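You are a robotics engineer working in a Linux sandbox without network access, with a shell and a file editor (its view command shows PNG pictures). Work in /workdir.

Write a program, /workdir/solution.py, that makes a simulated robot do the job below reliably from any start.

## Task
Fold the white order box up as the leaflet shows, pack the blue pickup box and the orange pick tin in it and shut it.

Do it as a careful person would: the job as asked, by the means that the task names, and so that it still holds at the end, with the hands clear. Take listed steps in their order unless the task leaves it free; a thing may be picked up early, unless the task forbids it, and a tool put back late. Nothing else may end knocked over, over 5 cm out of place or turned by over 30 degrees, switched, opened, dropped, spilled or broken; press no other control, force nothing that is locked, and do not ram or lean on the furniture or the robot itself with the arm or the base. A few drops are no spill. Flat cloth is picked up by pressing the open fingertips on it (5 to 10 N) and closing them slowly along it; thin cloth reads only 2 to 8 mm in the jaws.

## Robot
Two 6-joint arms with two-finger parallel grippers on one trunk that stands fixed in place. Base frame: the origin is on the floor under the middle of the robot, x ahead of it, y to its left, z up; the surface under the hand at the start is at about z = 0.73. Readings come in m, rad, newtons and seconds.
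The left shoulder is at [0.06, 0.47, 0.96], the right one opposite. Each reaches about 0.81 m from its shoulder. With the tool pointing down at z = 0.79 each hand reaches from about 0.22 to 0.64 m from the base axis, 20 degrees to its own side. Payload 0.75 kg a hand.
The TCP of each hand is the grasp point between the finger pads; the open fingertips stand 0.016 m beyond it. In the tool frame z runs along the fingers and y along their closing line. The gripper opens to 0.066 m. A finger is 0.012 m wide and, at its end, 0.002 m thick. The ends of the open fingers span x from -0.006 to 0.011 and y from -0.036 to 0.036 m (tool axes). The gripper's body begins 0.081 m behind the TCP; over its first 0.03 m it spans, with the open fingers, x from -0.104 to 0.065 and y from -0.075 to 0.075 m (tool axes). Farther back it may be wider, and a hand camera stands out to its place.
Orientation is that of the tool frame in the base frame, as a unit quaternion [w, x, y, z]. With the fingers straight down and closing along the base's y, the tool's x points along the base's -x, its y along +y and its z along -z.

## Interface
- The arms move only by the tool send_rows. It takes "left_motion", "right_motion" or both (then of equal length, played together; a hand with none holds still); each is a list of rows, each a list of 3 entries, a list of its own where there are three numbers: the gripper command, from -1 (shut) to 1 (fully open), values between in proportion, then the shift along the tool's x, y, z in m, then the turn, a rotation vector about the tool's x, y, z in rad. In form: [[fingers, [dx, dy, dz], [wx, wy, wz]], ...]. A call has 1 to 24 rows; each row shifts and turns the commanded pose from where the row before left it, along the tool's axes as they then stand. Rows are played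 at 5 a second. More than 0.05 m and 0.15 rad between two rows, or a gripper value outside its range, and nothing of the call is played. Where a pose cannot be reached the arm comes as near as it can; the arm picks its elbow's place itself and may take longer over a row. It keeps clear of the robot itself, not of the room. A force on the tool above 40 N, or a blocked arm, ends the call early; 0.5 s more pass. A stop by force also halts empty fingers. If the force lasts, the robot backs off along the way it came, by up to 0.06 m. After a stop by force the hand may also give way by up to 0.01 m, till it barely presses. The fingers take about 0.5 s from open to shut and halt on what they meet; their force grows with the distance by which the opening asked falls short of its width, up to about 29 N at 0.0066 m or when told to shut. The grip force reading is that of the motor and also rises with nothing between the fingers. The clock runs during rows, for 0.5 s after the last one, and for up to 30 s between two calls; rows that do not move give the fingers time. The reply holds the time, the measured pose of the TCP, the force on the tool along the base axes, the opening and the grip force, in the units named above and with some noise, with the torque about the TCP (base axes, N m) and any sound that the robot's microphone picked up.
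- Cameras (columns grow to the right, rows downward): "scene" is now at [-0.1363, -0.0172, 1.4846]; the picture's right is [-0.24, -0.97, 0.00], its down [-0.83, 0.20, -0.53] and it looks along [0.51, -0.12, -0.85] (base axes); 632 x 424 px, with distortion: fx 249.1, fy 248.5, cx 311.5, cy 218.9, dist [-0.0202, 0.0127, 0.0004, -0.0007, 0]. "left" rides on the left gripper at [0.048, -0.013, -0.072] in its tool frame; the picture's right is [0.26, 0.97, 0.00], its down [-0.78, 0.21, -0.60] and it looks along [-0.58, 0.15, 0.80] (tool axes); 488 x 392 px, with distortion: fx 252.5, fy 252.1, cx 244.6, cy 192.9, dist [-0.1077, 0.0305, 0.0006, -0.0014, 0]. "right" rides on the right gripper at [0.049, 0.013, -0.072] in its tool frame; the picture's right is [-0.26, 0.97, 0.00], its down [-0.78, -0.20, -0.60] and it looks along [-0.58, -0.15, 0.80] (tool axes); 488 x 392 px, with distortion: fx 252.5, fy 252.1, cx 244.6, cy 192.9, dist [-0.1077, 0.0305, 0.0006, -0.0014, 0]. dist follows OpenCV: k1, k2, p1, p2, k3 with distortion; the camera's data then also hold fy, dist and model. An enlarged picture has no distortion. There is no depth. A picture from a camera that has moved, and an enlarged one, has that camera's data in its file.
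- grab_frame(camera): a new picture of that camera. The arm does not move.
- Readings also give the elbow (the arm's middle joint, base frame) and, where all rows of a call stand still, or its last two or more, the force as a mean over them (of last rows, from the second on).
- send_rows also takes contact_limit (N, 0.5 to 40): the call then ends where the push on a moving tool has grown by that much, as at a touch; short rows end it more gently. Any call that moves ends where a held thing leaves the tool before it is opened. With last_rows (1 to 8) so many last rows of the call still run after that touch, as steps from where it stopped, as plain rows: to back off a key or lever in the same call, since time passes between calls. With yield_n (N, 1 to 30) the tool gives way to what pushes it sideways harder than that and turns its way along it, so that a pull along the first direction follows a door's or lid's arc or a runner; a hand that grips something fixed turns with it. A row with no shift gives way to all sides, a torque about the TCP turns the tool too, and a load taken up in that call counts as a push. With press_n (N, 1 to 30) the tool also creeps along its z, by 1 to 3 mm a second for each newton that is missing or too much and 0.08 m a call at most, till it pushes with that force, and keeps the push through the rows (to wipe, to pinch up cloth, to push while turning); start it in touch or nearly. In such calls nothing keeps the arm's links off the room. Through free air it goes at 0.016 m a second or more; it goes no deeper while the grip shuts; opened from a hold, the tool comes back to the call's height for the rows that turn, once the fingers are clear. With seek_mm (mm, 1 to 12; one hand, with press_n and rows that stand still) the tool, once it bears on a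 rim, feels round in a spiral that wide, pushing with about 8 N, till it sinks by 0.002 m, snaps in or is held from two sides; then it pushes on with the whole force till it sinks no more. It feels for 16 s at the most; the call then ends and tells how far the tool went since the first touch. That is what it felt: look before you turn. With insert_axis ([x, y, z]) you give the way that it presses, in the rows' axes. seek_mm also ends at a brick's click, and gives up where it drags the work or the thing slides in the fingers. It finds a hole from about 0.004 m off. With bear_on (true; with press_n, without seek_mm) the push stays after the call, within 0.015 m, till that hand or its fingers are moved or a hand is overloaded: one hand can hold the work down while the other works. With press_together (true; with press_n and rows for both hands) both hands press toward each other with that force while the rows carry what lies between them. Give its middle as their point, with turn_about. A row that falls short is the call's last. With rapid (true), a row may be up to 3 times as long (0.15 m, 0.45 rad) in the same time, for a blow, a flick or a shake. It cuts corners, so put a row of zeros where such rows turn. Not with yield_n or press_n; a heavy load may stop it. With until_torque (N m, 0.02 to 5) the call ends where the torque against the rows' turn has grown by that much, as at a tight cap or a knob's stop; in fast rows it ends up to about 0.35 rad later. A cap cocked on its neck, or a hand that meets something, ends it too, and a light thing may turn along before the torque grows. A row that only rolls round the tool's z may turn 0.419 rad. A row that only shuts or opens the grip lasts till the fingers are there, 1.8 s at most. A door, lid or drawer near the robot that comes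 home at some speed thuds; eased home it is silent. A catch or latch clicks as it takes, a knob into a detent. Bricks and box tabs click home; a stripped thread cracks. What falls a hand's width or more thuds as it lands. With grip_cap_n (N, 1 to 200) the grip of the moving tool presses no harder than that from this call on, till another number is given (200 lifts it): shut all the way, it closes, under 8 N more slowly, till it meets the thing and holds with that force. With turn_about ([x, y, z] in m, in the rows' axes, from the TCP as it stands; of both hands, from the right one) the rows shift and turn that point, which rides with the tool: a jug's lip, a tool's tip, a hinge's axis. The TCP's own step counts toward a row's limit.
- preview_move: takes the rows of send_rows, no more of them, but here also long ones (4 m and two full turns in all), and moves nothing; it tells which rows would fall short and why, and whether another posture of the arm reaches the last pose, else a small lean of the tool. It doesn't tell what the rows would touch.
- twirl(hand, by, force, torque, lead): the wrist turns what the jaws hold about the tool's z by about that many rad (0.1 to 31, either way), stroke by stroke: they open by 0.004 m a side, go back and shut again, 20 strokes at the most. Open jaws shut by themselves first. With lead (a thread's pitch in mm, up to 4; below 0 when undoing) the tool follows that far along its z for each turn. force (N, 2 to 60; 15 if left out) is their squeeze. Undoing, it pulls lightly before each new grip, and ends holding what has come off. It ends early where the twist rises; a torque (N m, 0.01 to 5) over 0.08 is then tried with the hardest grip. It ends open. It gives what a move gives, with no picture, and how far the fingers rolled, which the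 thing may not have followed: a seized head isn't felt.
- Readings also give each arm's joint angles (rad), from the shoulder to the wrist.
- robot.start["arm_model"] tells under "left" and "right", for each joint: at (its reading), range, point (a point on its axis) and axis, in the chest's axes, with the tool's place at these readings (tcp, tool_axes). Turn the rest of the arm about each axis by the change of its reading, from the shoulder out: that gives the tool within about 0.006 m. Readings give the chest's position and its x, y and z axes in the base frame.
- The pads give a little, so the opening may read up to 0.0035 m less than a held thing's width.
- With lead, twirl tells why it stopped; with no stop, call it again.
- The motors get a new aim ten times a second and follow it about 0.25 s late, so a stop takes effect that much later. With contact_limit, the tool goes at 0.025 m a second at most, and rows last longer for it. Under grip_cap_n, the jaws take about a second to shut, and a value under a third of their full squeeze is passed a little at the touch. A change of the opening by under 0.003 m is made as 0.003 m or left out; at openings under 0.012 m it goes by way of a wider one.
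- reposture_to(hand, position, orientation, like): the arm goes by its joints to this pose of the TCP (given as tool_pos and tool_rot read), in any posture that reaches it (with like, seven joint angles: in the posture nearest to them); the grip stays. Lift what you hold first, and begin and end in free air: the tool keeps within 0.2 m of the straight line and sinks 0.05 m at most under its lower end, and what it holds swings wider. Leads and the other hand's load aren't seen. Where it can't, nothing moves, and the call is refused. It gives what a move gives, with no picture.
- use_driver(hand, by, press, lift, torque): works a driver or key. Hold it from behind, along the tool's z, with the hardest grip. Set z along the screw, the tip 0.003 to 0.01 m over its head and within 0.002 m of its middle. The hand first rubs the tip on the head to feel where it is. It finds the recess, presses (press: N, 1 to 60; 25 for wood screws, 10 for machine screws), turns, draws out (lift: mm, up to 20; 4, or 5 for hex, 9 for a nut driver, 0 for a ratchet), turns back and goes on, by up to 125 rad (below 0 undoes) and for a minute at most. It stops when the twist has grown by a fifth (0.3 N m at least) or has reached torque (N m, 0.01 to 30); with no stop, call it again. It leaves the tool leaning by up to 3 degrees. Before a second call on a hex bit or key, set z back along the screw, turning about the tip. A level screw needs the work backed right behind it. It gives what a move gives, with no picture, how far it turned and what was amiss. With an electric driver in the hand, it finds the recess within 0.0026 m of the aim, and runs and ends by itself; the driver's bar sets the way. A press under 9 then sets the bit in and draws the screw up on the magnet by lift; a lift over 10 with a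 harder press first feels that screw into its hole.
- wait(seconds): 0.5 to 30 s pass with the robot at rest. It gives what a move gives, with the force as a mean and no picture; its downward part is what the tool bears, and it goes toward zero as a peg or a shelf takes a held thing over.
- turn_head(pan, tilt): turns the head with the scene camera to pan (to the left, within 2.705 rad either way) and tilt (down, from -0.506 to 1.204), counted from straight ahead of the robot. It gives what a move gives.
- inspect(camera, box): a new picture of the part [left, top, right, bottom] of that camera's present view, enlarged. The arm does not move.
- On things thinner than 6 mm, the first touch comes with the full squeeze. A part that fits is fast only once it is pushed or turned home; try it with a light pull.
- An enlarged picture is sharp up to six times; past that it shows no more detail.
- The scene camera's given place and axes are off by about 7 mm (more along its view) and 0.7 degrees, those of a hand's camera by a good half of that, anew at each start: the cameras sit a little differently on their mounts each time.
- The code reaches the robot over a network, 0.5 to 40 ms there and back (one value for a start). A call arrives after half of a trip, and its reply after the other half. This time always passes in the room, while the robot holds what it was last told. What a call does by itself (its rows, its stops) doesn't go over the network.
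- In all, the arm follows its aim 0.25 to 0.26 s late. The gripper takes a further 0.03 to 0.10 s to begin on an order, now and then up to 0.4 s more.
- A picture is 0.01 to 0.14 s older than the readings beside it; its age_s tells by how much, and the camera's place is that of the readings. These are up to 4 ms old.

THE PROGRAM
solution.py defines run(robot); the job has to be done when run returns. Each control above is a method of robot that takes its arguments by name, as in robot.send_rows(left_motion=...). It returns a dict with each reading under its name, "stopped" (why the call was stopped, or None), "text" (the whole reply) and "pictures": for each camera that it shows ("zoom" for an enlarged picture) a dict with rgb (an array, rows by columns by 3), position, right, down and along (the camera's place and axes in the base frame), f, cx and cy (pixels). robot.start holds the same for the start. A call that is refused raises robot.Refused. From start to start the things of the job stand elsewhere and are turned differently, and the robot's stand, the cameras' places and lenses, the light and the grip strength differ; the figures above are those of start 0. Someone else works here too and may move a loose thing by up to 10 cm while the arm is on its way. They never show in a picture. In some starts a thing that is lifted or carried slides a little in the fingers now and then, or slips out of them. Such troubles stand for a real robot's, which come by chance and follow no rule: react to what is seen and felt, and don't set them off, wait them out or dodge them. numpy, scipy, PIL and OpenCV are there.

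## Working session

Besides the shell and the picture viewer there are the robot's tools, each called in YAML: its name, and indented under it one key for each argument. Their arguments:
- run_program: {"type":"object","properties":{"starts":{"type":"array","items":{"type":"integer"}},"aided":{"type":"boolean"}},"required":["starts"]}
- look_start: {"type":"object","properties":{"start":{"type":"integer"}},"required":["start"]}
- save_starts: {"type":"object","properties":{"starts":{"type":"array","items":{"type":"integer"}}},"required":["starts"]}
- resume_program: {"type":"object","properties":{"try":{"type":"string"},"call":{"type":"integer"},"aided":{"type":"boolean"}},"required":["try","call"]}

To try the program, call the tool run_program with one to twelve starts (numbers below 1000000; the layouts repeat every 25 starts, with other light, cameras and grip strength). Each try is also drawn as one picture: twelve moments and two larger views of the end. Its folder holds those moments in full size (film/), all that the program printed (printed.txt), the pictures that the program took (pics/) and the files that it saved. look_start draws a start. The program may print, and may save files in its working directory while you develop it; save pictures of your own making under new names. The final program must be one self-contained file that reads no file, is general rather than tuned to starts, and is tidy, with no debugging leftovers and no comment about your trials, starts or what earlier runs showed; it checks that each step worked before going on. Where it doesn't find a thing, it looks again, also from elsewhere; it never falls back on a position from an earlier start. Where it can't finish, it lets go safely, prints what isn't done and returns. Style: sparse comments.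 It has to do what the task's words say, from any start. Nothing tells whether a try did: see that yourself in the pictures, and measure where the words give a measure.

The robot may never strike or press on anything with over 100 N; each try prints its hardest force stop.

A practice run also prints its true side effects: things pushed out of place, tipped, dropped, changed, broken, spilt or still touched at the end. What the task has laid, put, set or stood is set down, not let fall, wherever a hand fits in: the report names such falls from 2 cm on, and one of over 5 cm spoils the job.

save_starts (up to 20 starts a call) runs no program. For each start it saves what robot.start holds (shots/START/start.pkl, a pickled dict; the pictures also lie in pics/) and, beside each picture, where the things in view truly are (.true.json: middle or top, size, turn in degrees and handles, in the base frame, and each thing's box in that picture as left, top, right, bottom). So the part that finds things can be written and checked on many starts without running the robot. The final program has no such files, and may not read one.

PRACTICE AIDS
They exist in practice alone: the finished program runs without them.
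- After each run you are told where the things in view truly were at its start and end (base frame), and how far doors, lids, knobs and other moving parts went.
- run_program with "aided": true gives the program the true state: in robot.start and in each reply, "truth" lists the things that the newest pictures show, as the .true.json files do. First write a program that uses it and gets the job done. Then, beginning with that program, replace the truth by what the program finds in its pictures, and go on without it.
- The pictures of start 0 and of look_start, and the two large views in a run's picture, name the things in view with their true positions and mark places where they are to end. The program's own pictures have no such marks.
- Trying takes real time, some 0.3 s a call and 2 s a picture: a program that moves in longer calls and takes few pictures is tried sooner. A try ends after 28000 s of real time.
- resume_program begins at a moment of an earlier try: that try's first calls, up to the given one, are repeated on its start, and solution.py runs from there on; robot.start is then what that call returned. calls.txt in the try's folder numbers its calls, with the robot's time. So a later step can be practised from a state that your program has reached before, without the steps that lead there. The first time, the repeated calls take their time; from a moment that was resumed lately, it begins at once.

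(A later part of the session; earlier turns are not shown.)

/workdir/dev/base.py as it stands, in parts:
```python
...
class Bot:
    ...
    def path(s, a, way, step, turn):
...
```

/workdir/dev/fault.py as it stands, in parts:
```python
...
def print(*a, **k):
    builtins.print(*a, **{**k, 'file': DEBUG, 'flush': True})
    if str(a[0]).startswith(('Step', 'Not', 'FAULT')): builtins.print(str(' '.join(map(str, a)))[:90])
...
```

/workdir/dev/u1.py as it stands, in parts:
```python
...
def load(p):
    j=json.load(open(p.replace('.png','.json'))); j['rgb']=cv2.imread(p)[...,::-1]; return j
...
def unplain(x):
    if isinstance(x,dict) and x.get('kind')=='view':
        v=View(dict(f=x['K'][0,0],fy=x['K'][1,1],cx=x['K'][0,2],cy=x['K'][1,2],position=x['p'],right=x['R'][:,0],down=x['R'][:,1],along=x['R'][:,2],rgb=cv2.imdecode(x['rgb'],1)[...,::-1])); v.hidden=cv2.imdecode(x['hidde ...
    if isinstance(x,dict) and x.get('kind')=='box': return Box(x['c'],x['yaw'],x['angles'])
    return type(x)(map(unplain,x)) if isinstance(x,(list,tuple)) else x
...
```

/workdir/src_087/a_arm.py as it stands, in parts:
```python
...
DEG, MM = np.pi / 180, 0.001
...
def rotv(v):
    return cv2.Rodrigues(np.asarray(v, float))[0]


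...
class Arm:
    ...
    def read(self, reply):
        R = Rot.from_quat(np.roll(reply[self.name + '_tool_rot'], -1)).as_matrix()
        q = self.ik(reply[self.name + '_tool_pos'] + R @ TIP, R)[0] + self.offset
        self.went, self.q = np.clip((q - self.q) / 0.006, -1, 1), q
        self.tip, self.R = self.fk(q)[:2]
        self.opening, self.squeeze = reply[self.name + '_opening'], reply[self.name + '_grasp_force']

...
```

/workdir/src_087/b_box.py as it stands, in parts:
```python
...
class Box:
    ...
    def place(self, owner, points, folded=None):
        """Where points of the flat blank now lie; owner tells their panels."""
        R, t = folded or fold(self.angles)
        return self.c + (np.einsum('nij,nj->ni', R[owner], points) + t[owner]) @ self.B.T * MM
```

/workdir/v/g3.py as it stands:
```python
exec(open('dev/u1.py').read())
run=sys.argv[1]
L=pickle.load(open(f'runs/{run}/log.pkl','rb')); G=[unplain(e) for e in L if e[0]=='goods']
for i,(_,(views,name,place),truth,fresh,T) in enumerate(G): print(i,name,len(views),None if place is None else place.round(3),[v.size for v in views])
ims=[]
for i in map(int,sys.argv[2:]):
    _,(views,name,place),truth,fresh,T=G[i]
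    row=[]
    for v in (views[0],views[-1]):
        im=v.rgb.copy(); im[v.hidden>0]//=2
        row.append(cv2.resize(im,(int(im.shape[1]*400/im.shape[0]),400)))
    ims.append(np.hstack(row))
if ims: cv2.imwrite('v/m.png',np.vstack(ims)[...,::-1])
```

```bash
cd /workdir; cat dev/aid.py | cut -c1-220; sed -n 1,60p src/c_see.py
```

```text
import pickle, time, traceback
np.set_printoptions(precision=3, suppress=True, linewidth=200)
USE_TRUTH = False
RESUME = STOP = None
class Truth:
    def __init__(s, start):
        s.T = {}; s.fresh = set(); s.yaw = 0; s.c = None; s.add(start)
    def add(s, r):
        if 'truth' not in r: return
        T = {t['name'].replace('white order box ', ''): t for t in r['truth']}
        s.T.update(T); s.fresh = set(T)
        pts = [(T[k][f], uv) for k, f, uv in (('inside', 'top', (0, 0)), ('white order box', 'centre', (0, -1.7)), ('left side', 'pivot', (-91.5, -1.7)),
               ('right side', 'pivot', (91.5, -1.7)), ('front wall', 'pivot', (0, -98.3)), ('back wall', 'pivot', (0, 94.9))) if k in T]
        if not pts: return
        P, Q = np.array([p[:2] for p, _ in pts]), np.array([q for _, q in pts]) / 1000
        s.z = np.mean([p[2] for p, _ in pts]) + 0.0015
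        yaws = [T[k]['yaw'] * DEG for k in ('inside', 'white order box') if k in T]
        a = yaws[0] if yaws else s.yaw
        if np.ptp(Q, axis=0).max() > 0.09:
            p, q = P - P.mean(0), Q - Q.mean(0)
            b = np.arctan2((q[:, 0] * p[:, 1] - q[:, 1] * p[:, 0]).sum(), (p * q).sum())
            a = b if not yaws or abs(a - b) < 0.6 * DEG else a
        s.yaw, s.c = a, np.r_[(P - Q @ rotv(Z * a)[:2, :2].T).mean(0), TABLE]
    def box(s):
        return Box(s.c, s.yaw, {k: v['now'] for k, v in s.T.items() if 'now' in v})
class Spy:
    def __init__(s, robot, T): s.robot, s.T, s.start, s.Refused, s.calls, s.time = robot, T, robot.start, robot.Refused, 0, 0
    def __getattr__(s, k):
        def f(**kw):
            r = getattr(s.robot, k)(**kw); s.T.add(r); s.calls += 1; s.time = r.get('time_s', s.time)
            for l in r.get('text', '').splitlines():
                if 'heard' in l: print('  ', l[:80])
            return r
        return f
SHORT = {n: ''.join(w[0] for w in n.split()).upper() for n in NAMES}
def plain(x):
    if isinstance(x, View): return dict(kind='view', K=x.K, p=x.p, R=x.R, rgb=cv2.imencode('.jpg', x.rgb[..., ::-1], [cv2.IMWRITE_JPEG_QUALITY, 97, cv2.IMWRITE_JPEG_SAMPLING_FACTOR, cv2.IMWRITE_JPEG_SAMPLING_FACTOR_444])
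    if isinstance(x, Box): return dict(kind='box', c=x.c, yaw=x.yaw, angles=x.angles)
    if isinstance(x, Arm): return x.name
    return type(x)(map(plain, x)) if isinstance(x, (list, tuple)) else x
Plain = Job
class Job(Plain):
    def __init__(s, robot):
        s.T = Truth(robot.start); s.log = []; s.states = {}; s.moves = []; s.mock = type(robot).__name__ == 'Mock'; s.line = ''
        spy = Spy(robot, s.T)
        if RESUME: spy.start = dict(spy.start, pictures={c: spy.grab_frame(camera=c)['pictures'][c] for c in ('scene', 'left', 'right')})
        if RESUME and 'left_tool_pos' not in spy.start: spy.start = {**spy.wait(seconds=0.5), 'pictures': spy.start['pictures']}
        super().__init__(spy)
    def keep(s, tag, data): s.log.append(plain((tag, data, s.T.box() if s.T.c is not None else None, set(s.T.fresh), dict(s.T.T))))
    def say(s, tag, *things):
        names = [t for t in things if isinstance(t, str) and t in PANELS]
        if names and s.T.c is not None: s.robot.grab_frame(camera='scene')
        t = [(f"{SHORT[t]}{s.T.T[t]['now']:.0f}" if t in s.T.fresh else '?') if isinstance(t, str) and t in PANELS else t for t in things]
        print(f' {tag}', *t, 'w%.0f/%.0f' % (s.left.opening * 1000, s.right.opening * 1000), end=';')
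    def trace(s, e):
        print('  at', s.robot.calls, [f'{x.name}:{x.lineno}' for x in traceback.extract_tb(e.__traceback__)][1:])
        if not s.mock:
            for c in ('left', 'right'): s.robot.grab_frame(camera=c)
            if hasattr(s, 'box'): s.zoom(np.vstack(corners(s.box)))
    def take(s, reply):
        r = super().take(reply); f = [x for x in traceback.extract_stack() if x.name not in ('take', 'play', 'move', 'go', 'against', 'travel', 'both')][-1]
        s.moves.append((s.robot.calls, f'{f.name}:{f.lineno}', reply.get('stopped'), [(a.tip, a.R, a.opening, a.squeeze, a.aim.p, a.aim.R, a.aim.w, a.push()) for a in s.arms], dict(vars(s.box)) if hasattr(s, 'box') else 
        return r
    def begin(s, stage):
        global RESUME
        if isinstance(RESUME, list): RESUME = min(RESUME, key=lambda st: np.abs(st['arms'][0]['q'] - st['arms'][0]['offset'] - s.left.q).sum() + np.abs(st['arms'][1]['q'] - st['arms'][1]['offset'] - s.right.q).sum())
        if RESUME:
            if stage.__name__ != RESUME['stage']: return True
            s.restore(RESUME); RESUME = None
        s.states[stage.__name__] = s.state(stage.__name__)
        if stage.__name__ == STOP: raise Failed('stop')
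    def restore(s, st):
        s.box = Box(*st['box']); s.fix, s.fixed, s.calibrated, s.gauge = st['fix'], st['fixed'] and (*ROLLED, 'left back ear', 'right back ear'), True, st['gauge']; s.robot.calls += st['calls']; s.T.T = st['T']; s.T.c, s
        for a, v, (gp, gR, tp, tR, hid) in zip(s.arms, st['arms'], st['cameras']):
            vars(a).update({k: Pose(**x) if isinstance(x, dict) else x for k, x in v.items()})
            c = s.cameras[a]; c.given = c.given.seen_from(gp, gR); c.true = c.given.seen_from(tp, tR); c.true.hidden = hid
        vars(s).update(st.get('more', {}))
    def state(s, stage):
        if not s.calibrated: return None
        return copy.deepcopy(dict(stage=stage, calls=s.robot.calls, box=(s.box.c, s.box.yaw, s.box.angles), fix=s.fix, fixed=s.fixed, gauge=getattr(s, 'gauge', (np.eye(3), 0, 0, 0)), T=s.T.T, Tc=(s.T.c, s.T.yaw),
            arms=[{k: vars(x) if isinstance(x, Pose) else x for k, x in vars(a).items()} for a in s.arms],
            cameras=[(c.given.p, c.given.R, c.true.p, c.true.R, c.true.hidden) for c in s.cameras.values()]))
    def save(s):
        pickle.dump(s.log, open('log.pkl', 'wb')); pickle.dump((s.states, s.moves), open('state.pkl', 'wb'))
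    def find_blank(s):
        if s.mock: return s.T.box()
        b = super().find_blank(); s.show('found', b, ()); return b
    def calibrate(s):
        if s.mock: s.calibrated = True; return
        super().calibrate(); b = s.box; s.show('calibrated', b, ())
        if s.T.c is not None: t = s.T.box(); s.gauge = rotv(Z * (b.yaw - t.yaw)), t.c, b.c, b.yaw - t.yaw
    def true(s):
        t = s.T.box(); R, a, b, turn = getattr(s, 'gauge', (np.eye(3), 0, 0, 0))
        return Box(b + R @ (t.c - a), t.yaw + turn, t.angles)
    def show(s, tag, b, names):
        text = f"\n[{s.robot.calls}] {tag}{b.c[0]*1000:.0f} {b.c[1]*1000:.0f} {b.yaw/DEG:.0f} " + ' '.join(f'{SHORT[n]}{b.angles[n]:.0f}' for n in names)
        if s.T.c is not None:
            t = s.true(); e = np.r_[(b.c - t.c)[:2] * 1000, (b.yaw - t.yaw) / DEG]
            if np.abs(e * [1, 1, 2]).max() > 3: text += ' ERR %.0f %.0f %.1f' % tuple(e)
            text += ''.join(f' !{SHORT[n]}{t.angles[n]:.0f}{b.angles[n]-t.angles[n]:+.0f}' for n in NAMES if n in s.T.fresh and abs(b.angles[n] - t.angles[n]) > (3.5 if n in names else 9))
        print(text, end=';')
    def look(s, changes=None):
        changes = changes or {}
        if s.mock: s.box = s.box.but(changes); return s.box
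        was = s.box
        try: super().look(changes)
        except Failed:
            print(' LOST', end='')
            if not (USE_TRUTH and s.T.c is not None): raise
        finally: s.keep('look', (s.views, was, changes, s.fixed if s.calibrated else NAMES, s.robot.calls))
        s.show('', s.box, changes)
        if min(s.shares) < 0.6: print(s.shares, end='')
        if USE_TRUTH and s.fixed and s.T.c is not None:
            t = s.true(); s.box = Box(t.c, t.yaw, {**s.box.angles, **{n: t.angles[n] for n in s.T.fresh if n in PANELS}})
        return s.box
    def truth_of(s, item):
        t = s.T.T[item.name]; R, a, b, turn = getattr(s, 'gauge', (np.eye(3), 0, 0, 0))
        return np.r_[b + R @ (np.array(t['centre']) - a) - Z * item.size[2] / 2, t['yaw'] * DEG + turn]
    def spotted(s, item, *places):
        print(f'\n[{s.robot.calls}]', item.name[:4], np.hstack(getattr(item, 'scores', [0])), end=' ')
        for p in places:
            e = p - s.truth_of(item) if s.T.c is not None else p
            print('%.0f %.0f %.0f %.0f' % (*e[:3] * 1000, (e[3] / DEG + 90) % 180 - 90), end=' | ')
    def find(s, item, taken):
        if s.mock:
            if hasattr(item, 'done'): return np.r_[s.box.at(*item.spot), 0]
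            item.done = True; item.find = lambda *a: s.truth_of(item); return s.truth_of(item)
        try: p = super().find(item, taken)
        except Failed:
            print(' NOT FOUND', item.scores, end='')
            if not (USE_TRUTH and s.T.c is not None): raise
            p = s.truth_of(item)
        s.spotted(item, p); return p
class View:
    """A picture without distortion, its camera, and the pixels where the robot hides the view."""

    def __init__(self, picture):
        self.K = np.array([[picture['f'], 0, picture['cx']], [0, picture.get('fy', picture['f']), picture['cy']], [0, 0, 1]])
        self.p = np.array(picture['position'], float)
        self.R = Rot.from_matrix(np.column_stack([picture[k] for k in ('right', 'down', 'along')])).as_matrix()
        rgb = np.ascontiguousarray(picture['rgb'])
        self.rgb = rgb if picture.get('dist') is None else cv2.undistort(rgb, self.K, np.array(picture['dist']))
        self.log = np.log(cv2.GaussianBlur(self.rgb.astype(np.float32), (0, 0), 0.7) + 8)
        self.size = self.rgb.shape[:2]
        self.hidden = np.zeros(self.size, np.uint8)

    def seen_from(self, p, R):
        view = copy.copy(self)
        view.p, view.R = p, R
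        return view

    def nudged(self, by):
        return self.seen_from(self.p + by[:3], rotv(by[3:]) @ self.R)

    def project(self, P):
        d = (P - self.p) @ self.R
        return d[..., :2] / np.maximum(d[..., 2:], 0.01) * self.K[[0, 1], [0, 1]] + self.K[:2, 2], d[..., 2]

    def cover(self, mask, points):
        xy = np.clip(self.project(points)[0], -4000, 4000)
        return cv2.fillConvexPoly(mask, cv2.convexHull(np.int32(xy * 8)), 1, shift=3)


def sample(image, xy, how=cv2.INTER_LINEAR, outside=0):
    xy = xy.astype(np.float32)
    return cv2.remap(image, xy[..., 0], xy[..., 1], how, borderValue=outside)


def draw(view, box):
    """Which panel each pixel shows and how near, the side of each panel that the camera sees, and the panels' axes."""
    R, t = folded = fold(box.angles)
    axes = box.B @ R
    facing = np.sign(np.einsum('ij,ij->i', view.p - box.c - t @ box.B.T * MM, axes[:, :, 2]))
    label, near = np.full(view.size, -1, np.int16), np.zeros(view.size, np.float32)
    for i, name in enumerate(NAMES):
        P = box.place(np.full(len(PANELS[name][3]), i), [(u, v, HALF * facing[i]) for u, v in PANELS[name][3]], folded)
        depth, ahead = (P - view.p) @ view.R[:, 2] - 0.02, []
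        for a, b, da, db in zip(P, np.roll(P, -1, 0), depth, np.roll(depth, -1)):
            ahead += [a] * int(da > 0) + [a + (b - a) * da / (da - db) for _ in range(int(da * db < 0))]
        if len(ahead) < 3:
            continue
        xy = view.project(np.array(ahead))[0]
        (left, top), (right, bottom) = np.clip([xy.min(0) - 1, xy.max(0) + 2], 0, view.size[::-1]).astype(int)
        if right > left and bottom > top:
            part = np.s_[top:bottom, left:right]
            inside = cv2.fillPoly(np.zeros(label[part].shape, np.uint8), [np.int32((xy - [left, top]) * 8)], 1, shift=3)
            plane = axes[i, :, 2] @ view.R @ np.linalg.inv(view.K) / (axes[i, :, 2] @ (P[0] - view.p) + 1e-9)
            nearness = np.minimum(plane[0] * np.arange(left, right) + (plane[1] * np.arange(top, bottom) + plane[2])[:, None], 1 / max(depth.min(), 0.001))
            front = (inside > 0) & (nearness > near[part])
            label[part][front], near[part][front] = i, nearness[front]
    return label, near, facing, axes
```

```bash
cd /workdir; python v/g3.py 088_start67 2 6; cp v/m.png v/m67.png; python v/g3.py 088_start90 | tail -22; python v/g3.py 088_start56 | tail -16
```

```text
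0 blue pickup box 2 [ 0.45 -0.28  0.73  0.71] [(421, 632), (392, 488)]
1 blue pickup box 1 None [(392, 488)]
2 blue pickup box 2 [ 0.47 -0.26  0.74  0.71] [(392, 488), (392, 488)]
3 blue pickup box 2 [ 0.35 -0.    0.73  1.41] [(421, 632), (392, 488)]
4 orange pick tin 2 None [(421, 632), (392, 488)]
5 orange pick tin 3 None [(421, 632), (392, 488), (392, 488)]
6 orange pick tin 3 None [(421, 632), (392, 488), (392, 488)]
7 orange pick tin 3 [ 0.5  -0.35  0.73  0.57] [(421, 632), (392, 488), (392, 488)]
8 orange pick tin 1 None [(392, 488)]
9 orange pick tin 2 [ 0.48 -0.33  0.74  0.59] [(392, 488), (392, 488)]
10 orange pick tin 2 None [(421, 632), (392, 488)]
11 orange pick tin 3 None [(421, 632), (392, 488), (392, 488)]
12 orange pick tin 3 None [(421, 632), (392, 488), (392, 488)]
13 orange pick tin 3 [ 0.5  -0.35  0.74  0.55] [(421, 632), (392, 488), (392, 488)]
14 orange pick tin 1 None [(392, 488)]
15 orange pick tin 2 [ 0.5  -0.35  0.74  0.57] [(392, 488), (392, 488)]
16 orange pick tin 2 [0.41 0.   0.73 1.39] [(421, 632), (392, 488)]
32 orange pick tin 3 None [(421, 632), (392, 488), (392, 488)]
33 orange pick tin 3 [ 0.7  -0.31  0.74  2.3 ] [(421, 632), (392, 488), (392, 488)]
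34 orange pick tin 1 None [(392, 488)]
35 orange pick tin 2 None [(392, 488), (392, 488)]
36 orange pick tin 3 None [(392, 488), (392, 488), (392, 488)]
37 orange pick tin 2 None [(421, 632), (392, 488)]
38 orange pick tin 3 None [(421, 632), (392, 488), (392, 488)]
39 orange pick tin 3 None [(421, 632), (392, 488), (392, 488)]
40 orange pick tin 3 None [(421, 632), (392, 488), (392, 488)]
41 orange pick tin 3 None [(421, 632), (392, 488), (392, 488)]
42 orange pick tin 3 None [(421, 632), (392, 488), (392, 488)]
43 orange pick tin 3 [ 0.71 -0.31  0.74  2.3 ] [(421, 632), (392, 488), (392, 488)]
44 orange pick tin 1 None [(392, 488)]
45 orange pick tin 2 None [(392, 488), (392, 488)]
46 orange pick tin 3 None [(392, 488), (392, 488), (392, 488)]
47 orange pick tin 2 None [(421, 632), (392, 488)]
48 orange pick tin 3 None [(421, 632), (392, 488), (392, 488)]
49 orange pick tin 3 None [(421, 632), (392, 488), (392, 488)]
50 orange pick tin 3 None [(421, 632), (392, 488), (392, 488)]
51 orange pick tin 3 None [(421, 632), (392, 488), (392, 488)]
52 orange pick tin 3 None [(421, 632), (392, 488), (392, 488)]
53 orange pick tin 3 [ 0.7  -0.31  0.74  2.31] [(421, 632), (392, 488), (392, 488)]
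4 blue pickup box 1 None [(392, 488)]
5 blue pickup box 2 [ 0.36 -0.16  0.74 -0.19] [(392, 488), (392, 488)]
6 blue pickup box 2 [0.35 0.03 0.73 1.4 ] [(421, 632), (392, 488)]
7 orange pick tin 2 [ 0.3  -0.22  0.74  0.63] [(421, 632), (392, 488)]
8 orange pick tin 1 None [(392, 488)]
9 orange pick tin 2 [ 0.3  -0.22  0.74  0.64] [(392, 488), (392, 488)]
10 orange pick tin 2 [ 0.39 -0.01  0.73  1.63] [(421, 632), (392, 488)]
11 orange pick tin 1 None [(392, 488)]
12 orange pick tin 2 [ 0.39 -0.01  0.73  1.6 ] [(392, 488), (392, 488)]
13 orange pick tin 2 [ 0.4  -0.01  0.73  1.63] [(421, 632), (392, 488)]
14 orange pick tin 1 None [(392, 488)]
15 orange pick tin 2 [ 0.39 -0.01  0.73  1.61] [(392, 488), (392, 488)]
16 orange pick tin 2 [0.42 0.04 0.73 1.63] [(421, 632), (392, 488)]
17 orange pick tin 1 None [(392, 488)]
18 orange pick tin 2 [0.42 0.03 0.73 1.65] [(392, 488), (392, 488)]
19 orange pick tin 2 [0.42 0.03 0.73 1.62] [(421, 632), (392, 488)]Traceback (most recent call last):
  File "/workdir/v/g3.py", line 13, in <module>
    if ims: cv2.imwrite('v/m.png',np.vstack(ims)[...,::-1])
                                  ~~~~~~~~~^^^^^
    return _nx.concatenate(arrs, 0, dtype=dtype, casting=casting)
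           ~~~~~~~~~~~~~~~^^^^^^^^^^^^^^^^^^^^^^^^^^^^^^^^^^^^^^^
ValueError: all the input array dimensions except for the concatenation axis must match exactly, but along dimension 1, the array at index 0 has size 994 and the array at index 1 has size 1097
```

View /workdir/v/m67.png

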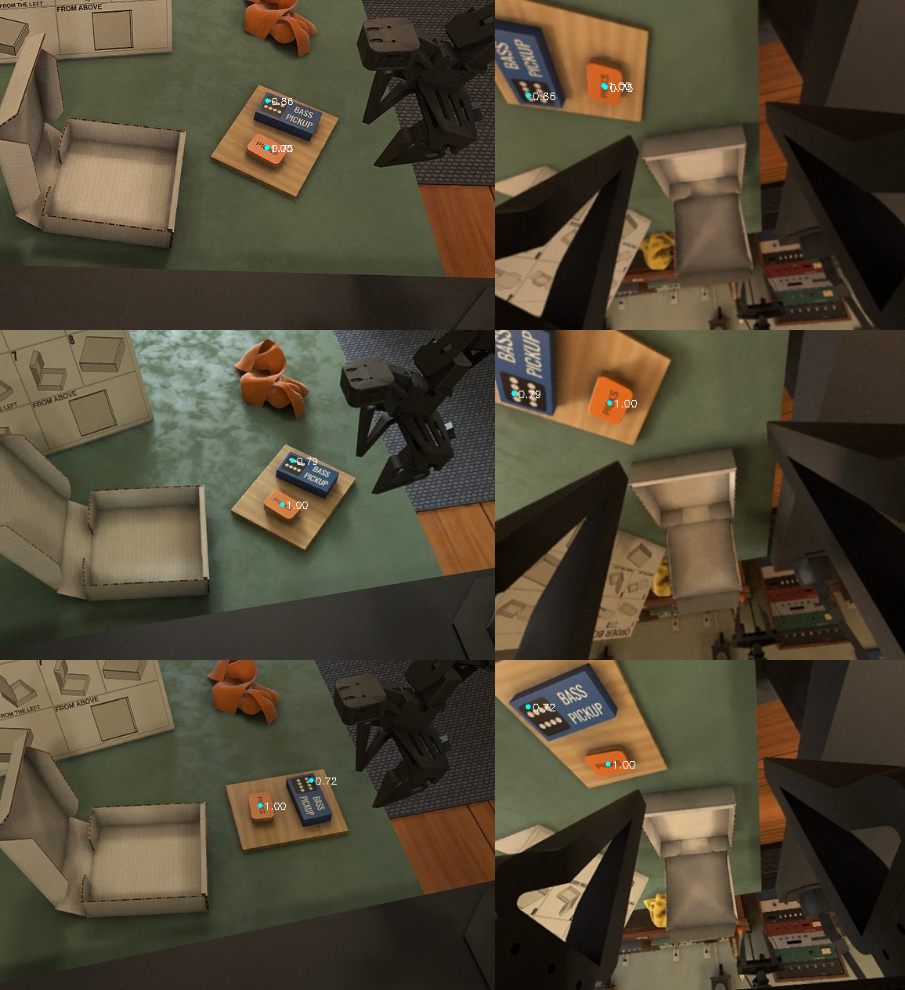

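```bash
cd /workdir; cat > v/g3.py <<'E'
exec(open('dev/u1.py').read())
ims=[]
for a in sys.argv[1:]:
    run,*idx=a.split(':')
    L=pickle.load(open(f'runs/{run}/log.pkl','rb')); G=[unplain(e) for e in L if e[0]=='goods']
    if not idx: print([(i,name[0],len(views),None if place is None else place.round(2).tolist()) for i,(_,(views,name,place),*_) in enumerate(G) if place is not None]); continue
    for i in map(int,idx):
        _,(views,name,place),truth,fresh,T=G[i]
        row=[]
        for v in (views[0],views[-1]):
            im=v.rgb.copy(); im[v.hidden>0]//=2
            row.append(cv2.resize(im,(int(im.shape[1]*330/im.shape[0]),330)))
        r=np.hstack(row); ims.append(np.pad(r,((0,0),(0,max(0,910-r.shape[1])),(0,0)))[:,:910])
if ims: cv2.imwrite('v/m.png',np.vstack(ims)[...,::-1])
E
python v/g3.py 088_start90; python v/g3.py 088_start67:16 088_start56:12 088_start90:12 088_start90:13
```

```text
[(0, 'b', 2, [0.39, -0.25, 0.74, 2.54]), (2, 'b', 2, [0.39, -0.25, 0.74, 2.55]), (3, 'b', 2, [0.34, 0.02, 0.73, 1.48]), (4, 'o', 2, [0.45, -0.18, 0.74, 2.41]), (6, 'o', 2, [0.45, -0.18, 0.74, 2.38]), (13, 'o', 3, [0.71, -0.31, 0.74, 2.34]), (23, 'o', 3, [0.73, -0.31, 0.74, 0.72]), (33, 'o', 3, [0.7, -0.31, 0.74, 2.3]), (43, 'o', 3, [0.71, -0.31, 0.74, 2.3]), (53, 'o', 3, [0.7, -0.31, 0.74, 2.31])]
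```

View /workdir/v/m.png

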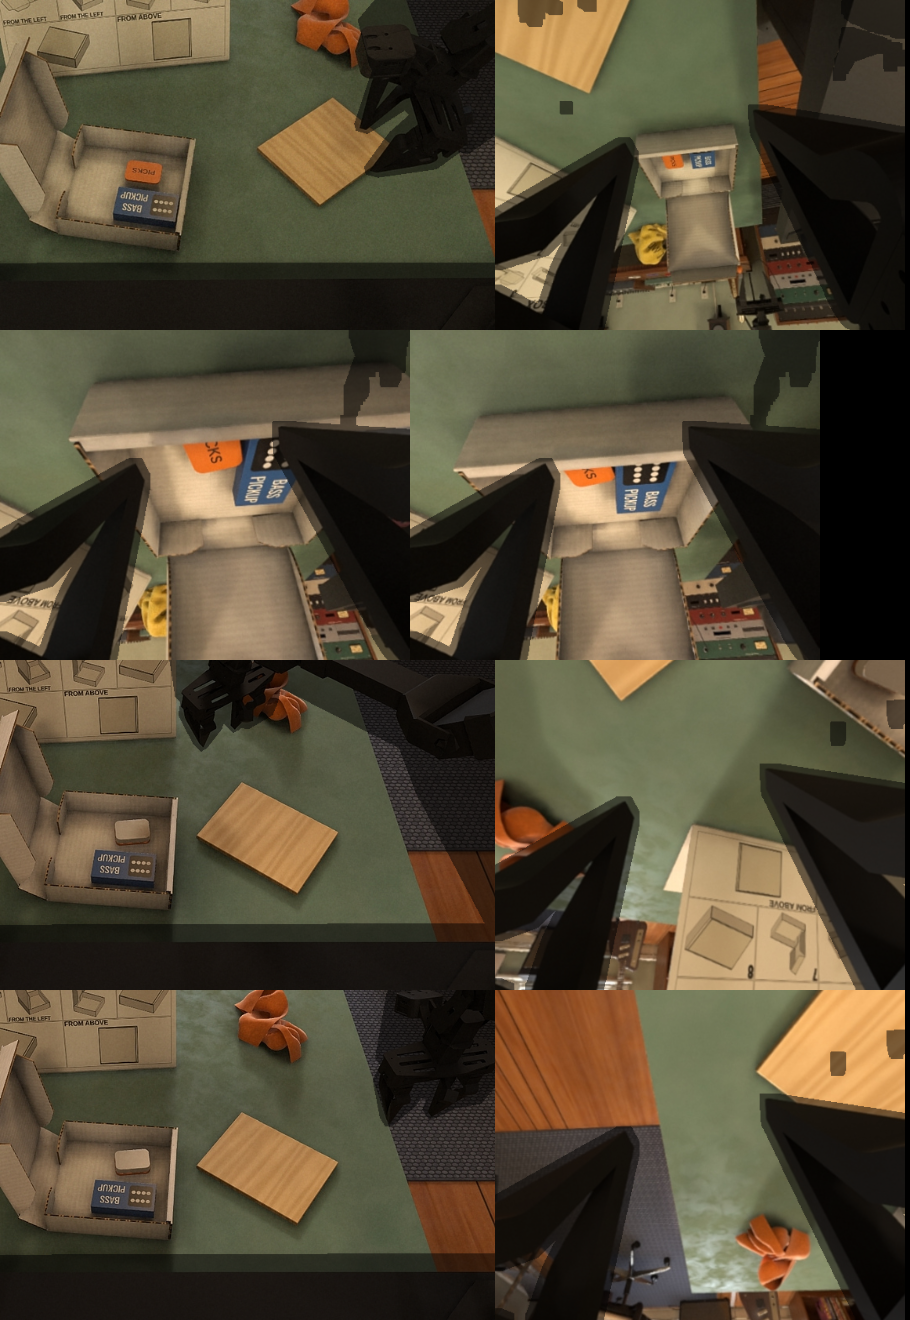

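```bash
cd /workdir; cat > v/q.py <<'E'
exec(open('dev/u1.py').read())
import glob,os
for d in sorted(glob.glob('runs/08[5678]_start*')):
    if not os.path.exists(d+'/log.pkl'): continue
    try: L=pickle.load(open(d+'/log.pkl','rb'))
    except Exception as e: print(d,'bad'); continue
    out=[]
    for name in ('blue pickup box','orange pick tin'):
        last=None
        for k,e in enumerate(L):
            t=e[4].get(name)
            if t is None: continue
            p=np.r_[t['centre'],t['yaw']]
            if last is not None and np.linalg.norm(p[:2]-last[:2])>0.004:
                b=e[2]
                uv=(rotv(Z*b['yaw']).T@(p[:3]-b['c']))*1000
                inside=abs(uv[0])<92 and abs(uv[1])<95
                if inside: out.append('%s in(%d %d %d)'%(name[0],uv[0],uv[1],(p[3]-b['yaw']/DEG)%180-90)); break
                out.append('%s MOVED %dmm at %d/%d %s'%(name[0],np.linalg.norm(p[:2]-last[:2])*1000,k,len(L),e[0]))
            last=p
    print(d[5:],*out)
E
python v/q.py
```

```text
085_start0
085_start12
085_start16
085_start18
085_start19
085_start21
085_start23
085_start24
085_start5 b MOVED 20mm at 16/30 look o MOVED 18mm at 16/30 look
085_start8
086_start0 b in(-27 -18 0) o in(37 -20 0)
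086_start12 b in(-27 -17 0) o in(37 -24 0)
086_start16 b in(-25 -14 0) o in(40 -20 0)
086_start18 b in(-26 -17 0) o in(38 -21 0)
086_start19 b in(-29 -19 0) o in(39 -19 0)
086_start24 b in(-24 -17 0) o in(41 -17 0)
086_start5 b MOVED 4mm at 19/37 look b in(-28 -18 0) o in(40 -22 0)
086_start8 b in(-25 -17 0) o in(38 -20 0)
087_start21 b in(-28 -20 0) o in(42 -24 0)
087_start23 b in(-26 -18 0) o in(43 -16 0)
087_start51 b in(-26 -18 0) o in(41 -23 0)
087_start52 b in(-24 -19 0) o in(39 -19 0)
087_start53 b in(-28 -18 0) o in(38 -24 -1)
087_start54 b in(-23 -15 0) o in(39 -21 0)
087_start59 b in(-26 -18 0) o in(37 -18 0)
087_start61 b in(-28 -20 0) o in(38 -16 0)
087_start64 b in(-27 -17 0) o in(37 -18 0)
087_start65 b MOVED 8mm at 10/37 look b MOVED 16mm at 18/37 look b MOVED 5mm at 21/37 look b in(-27 -22 0) o MOVED 10mm at 10/37 look o MOVED 16mm at 18/37 look o MOVED 4mm at 21/37 look o in(38 -22 0)
087_start70 b in(-28 -19 0) o in(37 -24 0)
087_start72 b in(-29 -20 0) o in(41 -23 0)
088_start55 b MOVED 19mm at 19/25 look o MOVED 19mm at 19/25 look
088_start56 b MOVED 123mm at 30/56 goods b in(-30 -19 -1) o in(21 -57 12)
088_start57 b MOVED 148mm at 29/43 goods b in(-28 -13 0) o in(36 -23 0)
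088_start60 b MOVED 49mm at 27/44 goods b in(-27 -18 0) o MOVED 74mm at 27/44 goods o MOVED 7mm at 37/44 goods o in(41 -24 0)
088_start63 b MOVED 4mm at 30/48 goods b in(-27 -25 0) o MOVED 180mm at 41/48 goods o in(38 -17 1)
088_start67 b in(-27 -37 0) o in(37 -22 0)
088_start69 b in(-27 -18 0) o MOVED 238mm at 37/48 goods o MOVED 65mm at 41/48 goods o in(37 -21 0)
088_start76 b MOVED 123mm at 29/46 goods b in(-27 -17 0) o MOVED 177mm at 39/46 goods
088_start84 b MOVED 281mm at 30/51 goods b in(-19 -28 0) o in(37 -21 0)
088_start86 b MOVED 110mm at 33/63 goods b MOVED 231mm at 56/63 goods o MOVED 12mm at 33/63 goods
088_start90 b MOVED 7mm at 8/86 look b MOVED 15mm at 17/86 look b MOVED 6mm at 19/86 look b MOVED 7mm at 21/86 look b MOVED 7mm at 23/86 look b in(-29 -21 0) o MOVED 8mm at 8/86 look o MOVED 15mm at 17/86 look o MOVED 4mm at 19/86 look o MOVED 9mm at 21/86 look o MOVED 13mm at 23/86 look o in(46 -27 9)
088_start97 b MOVED 223mm at 28/42 goods b in(-29 -14 0) o in(40 -39 1)
```

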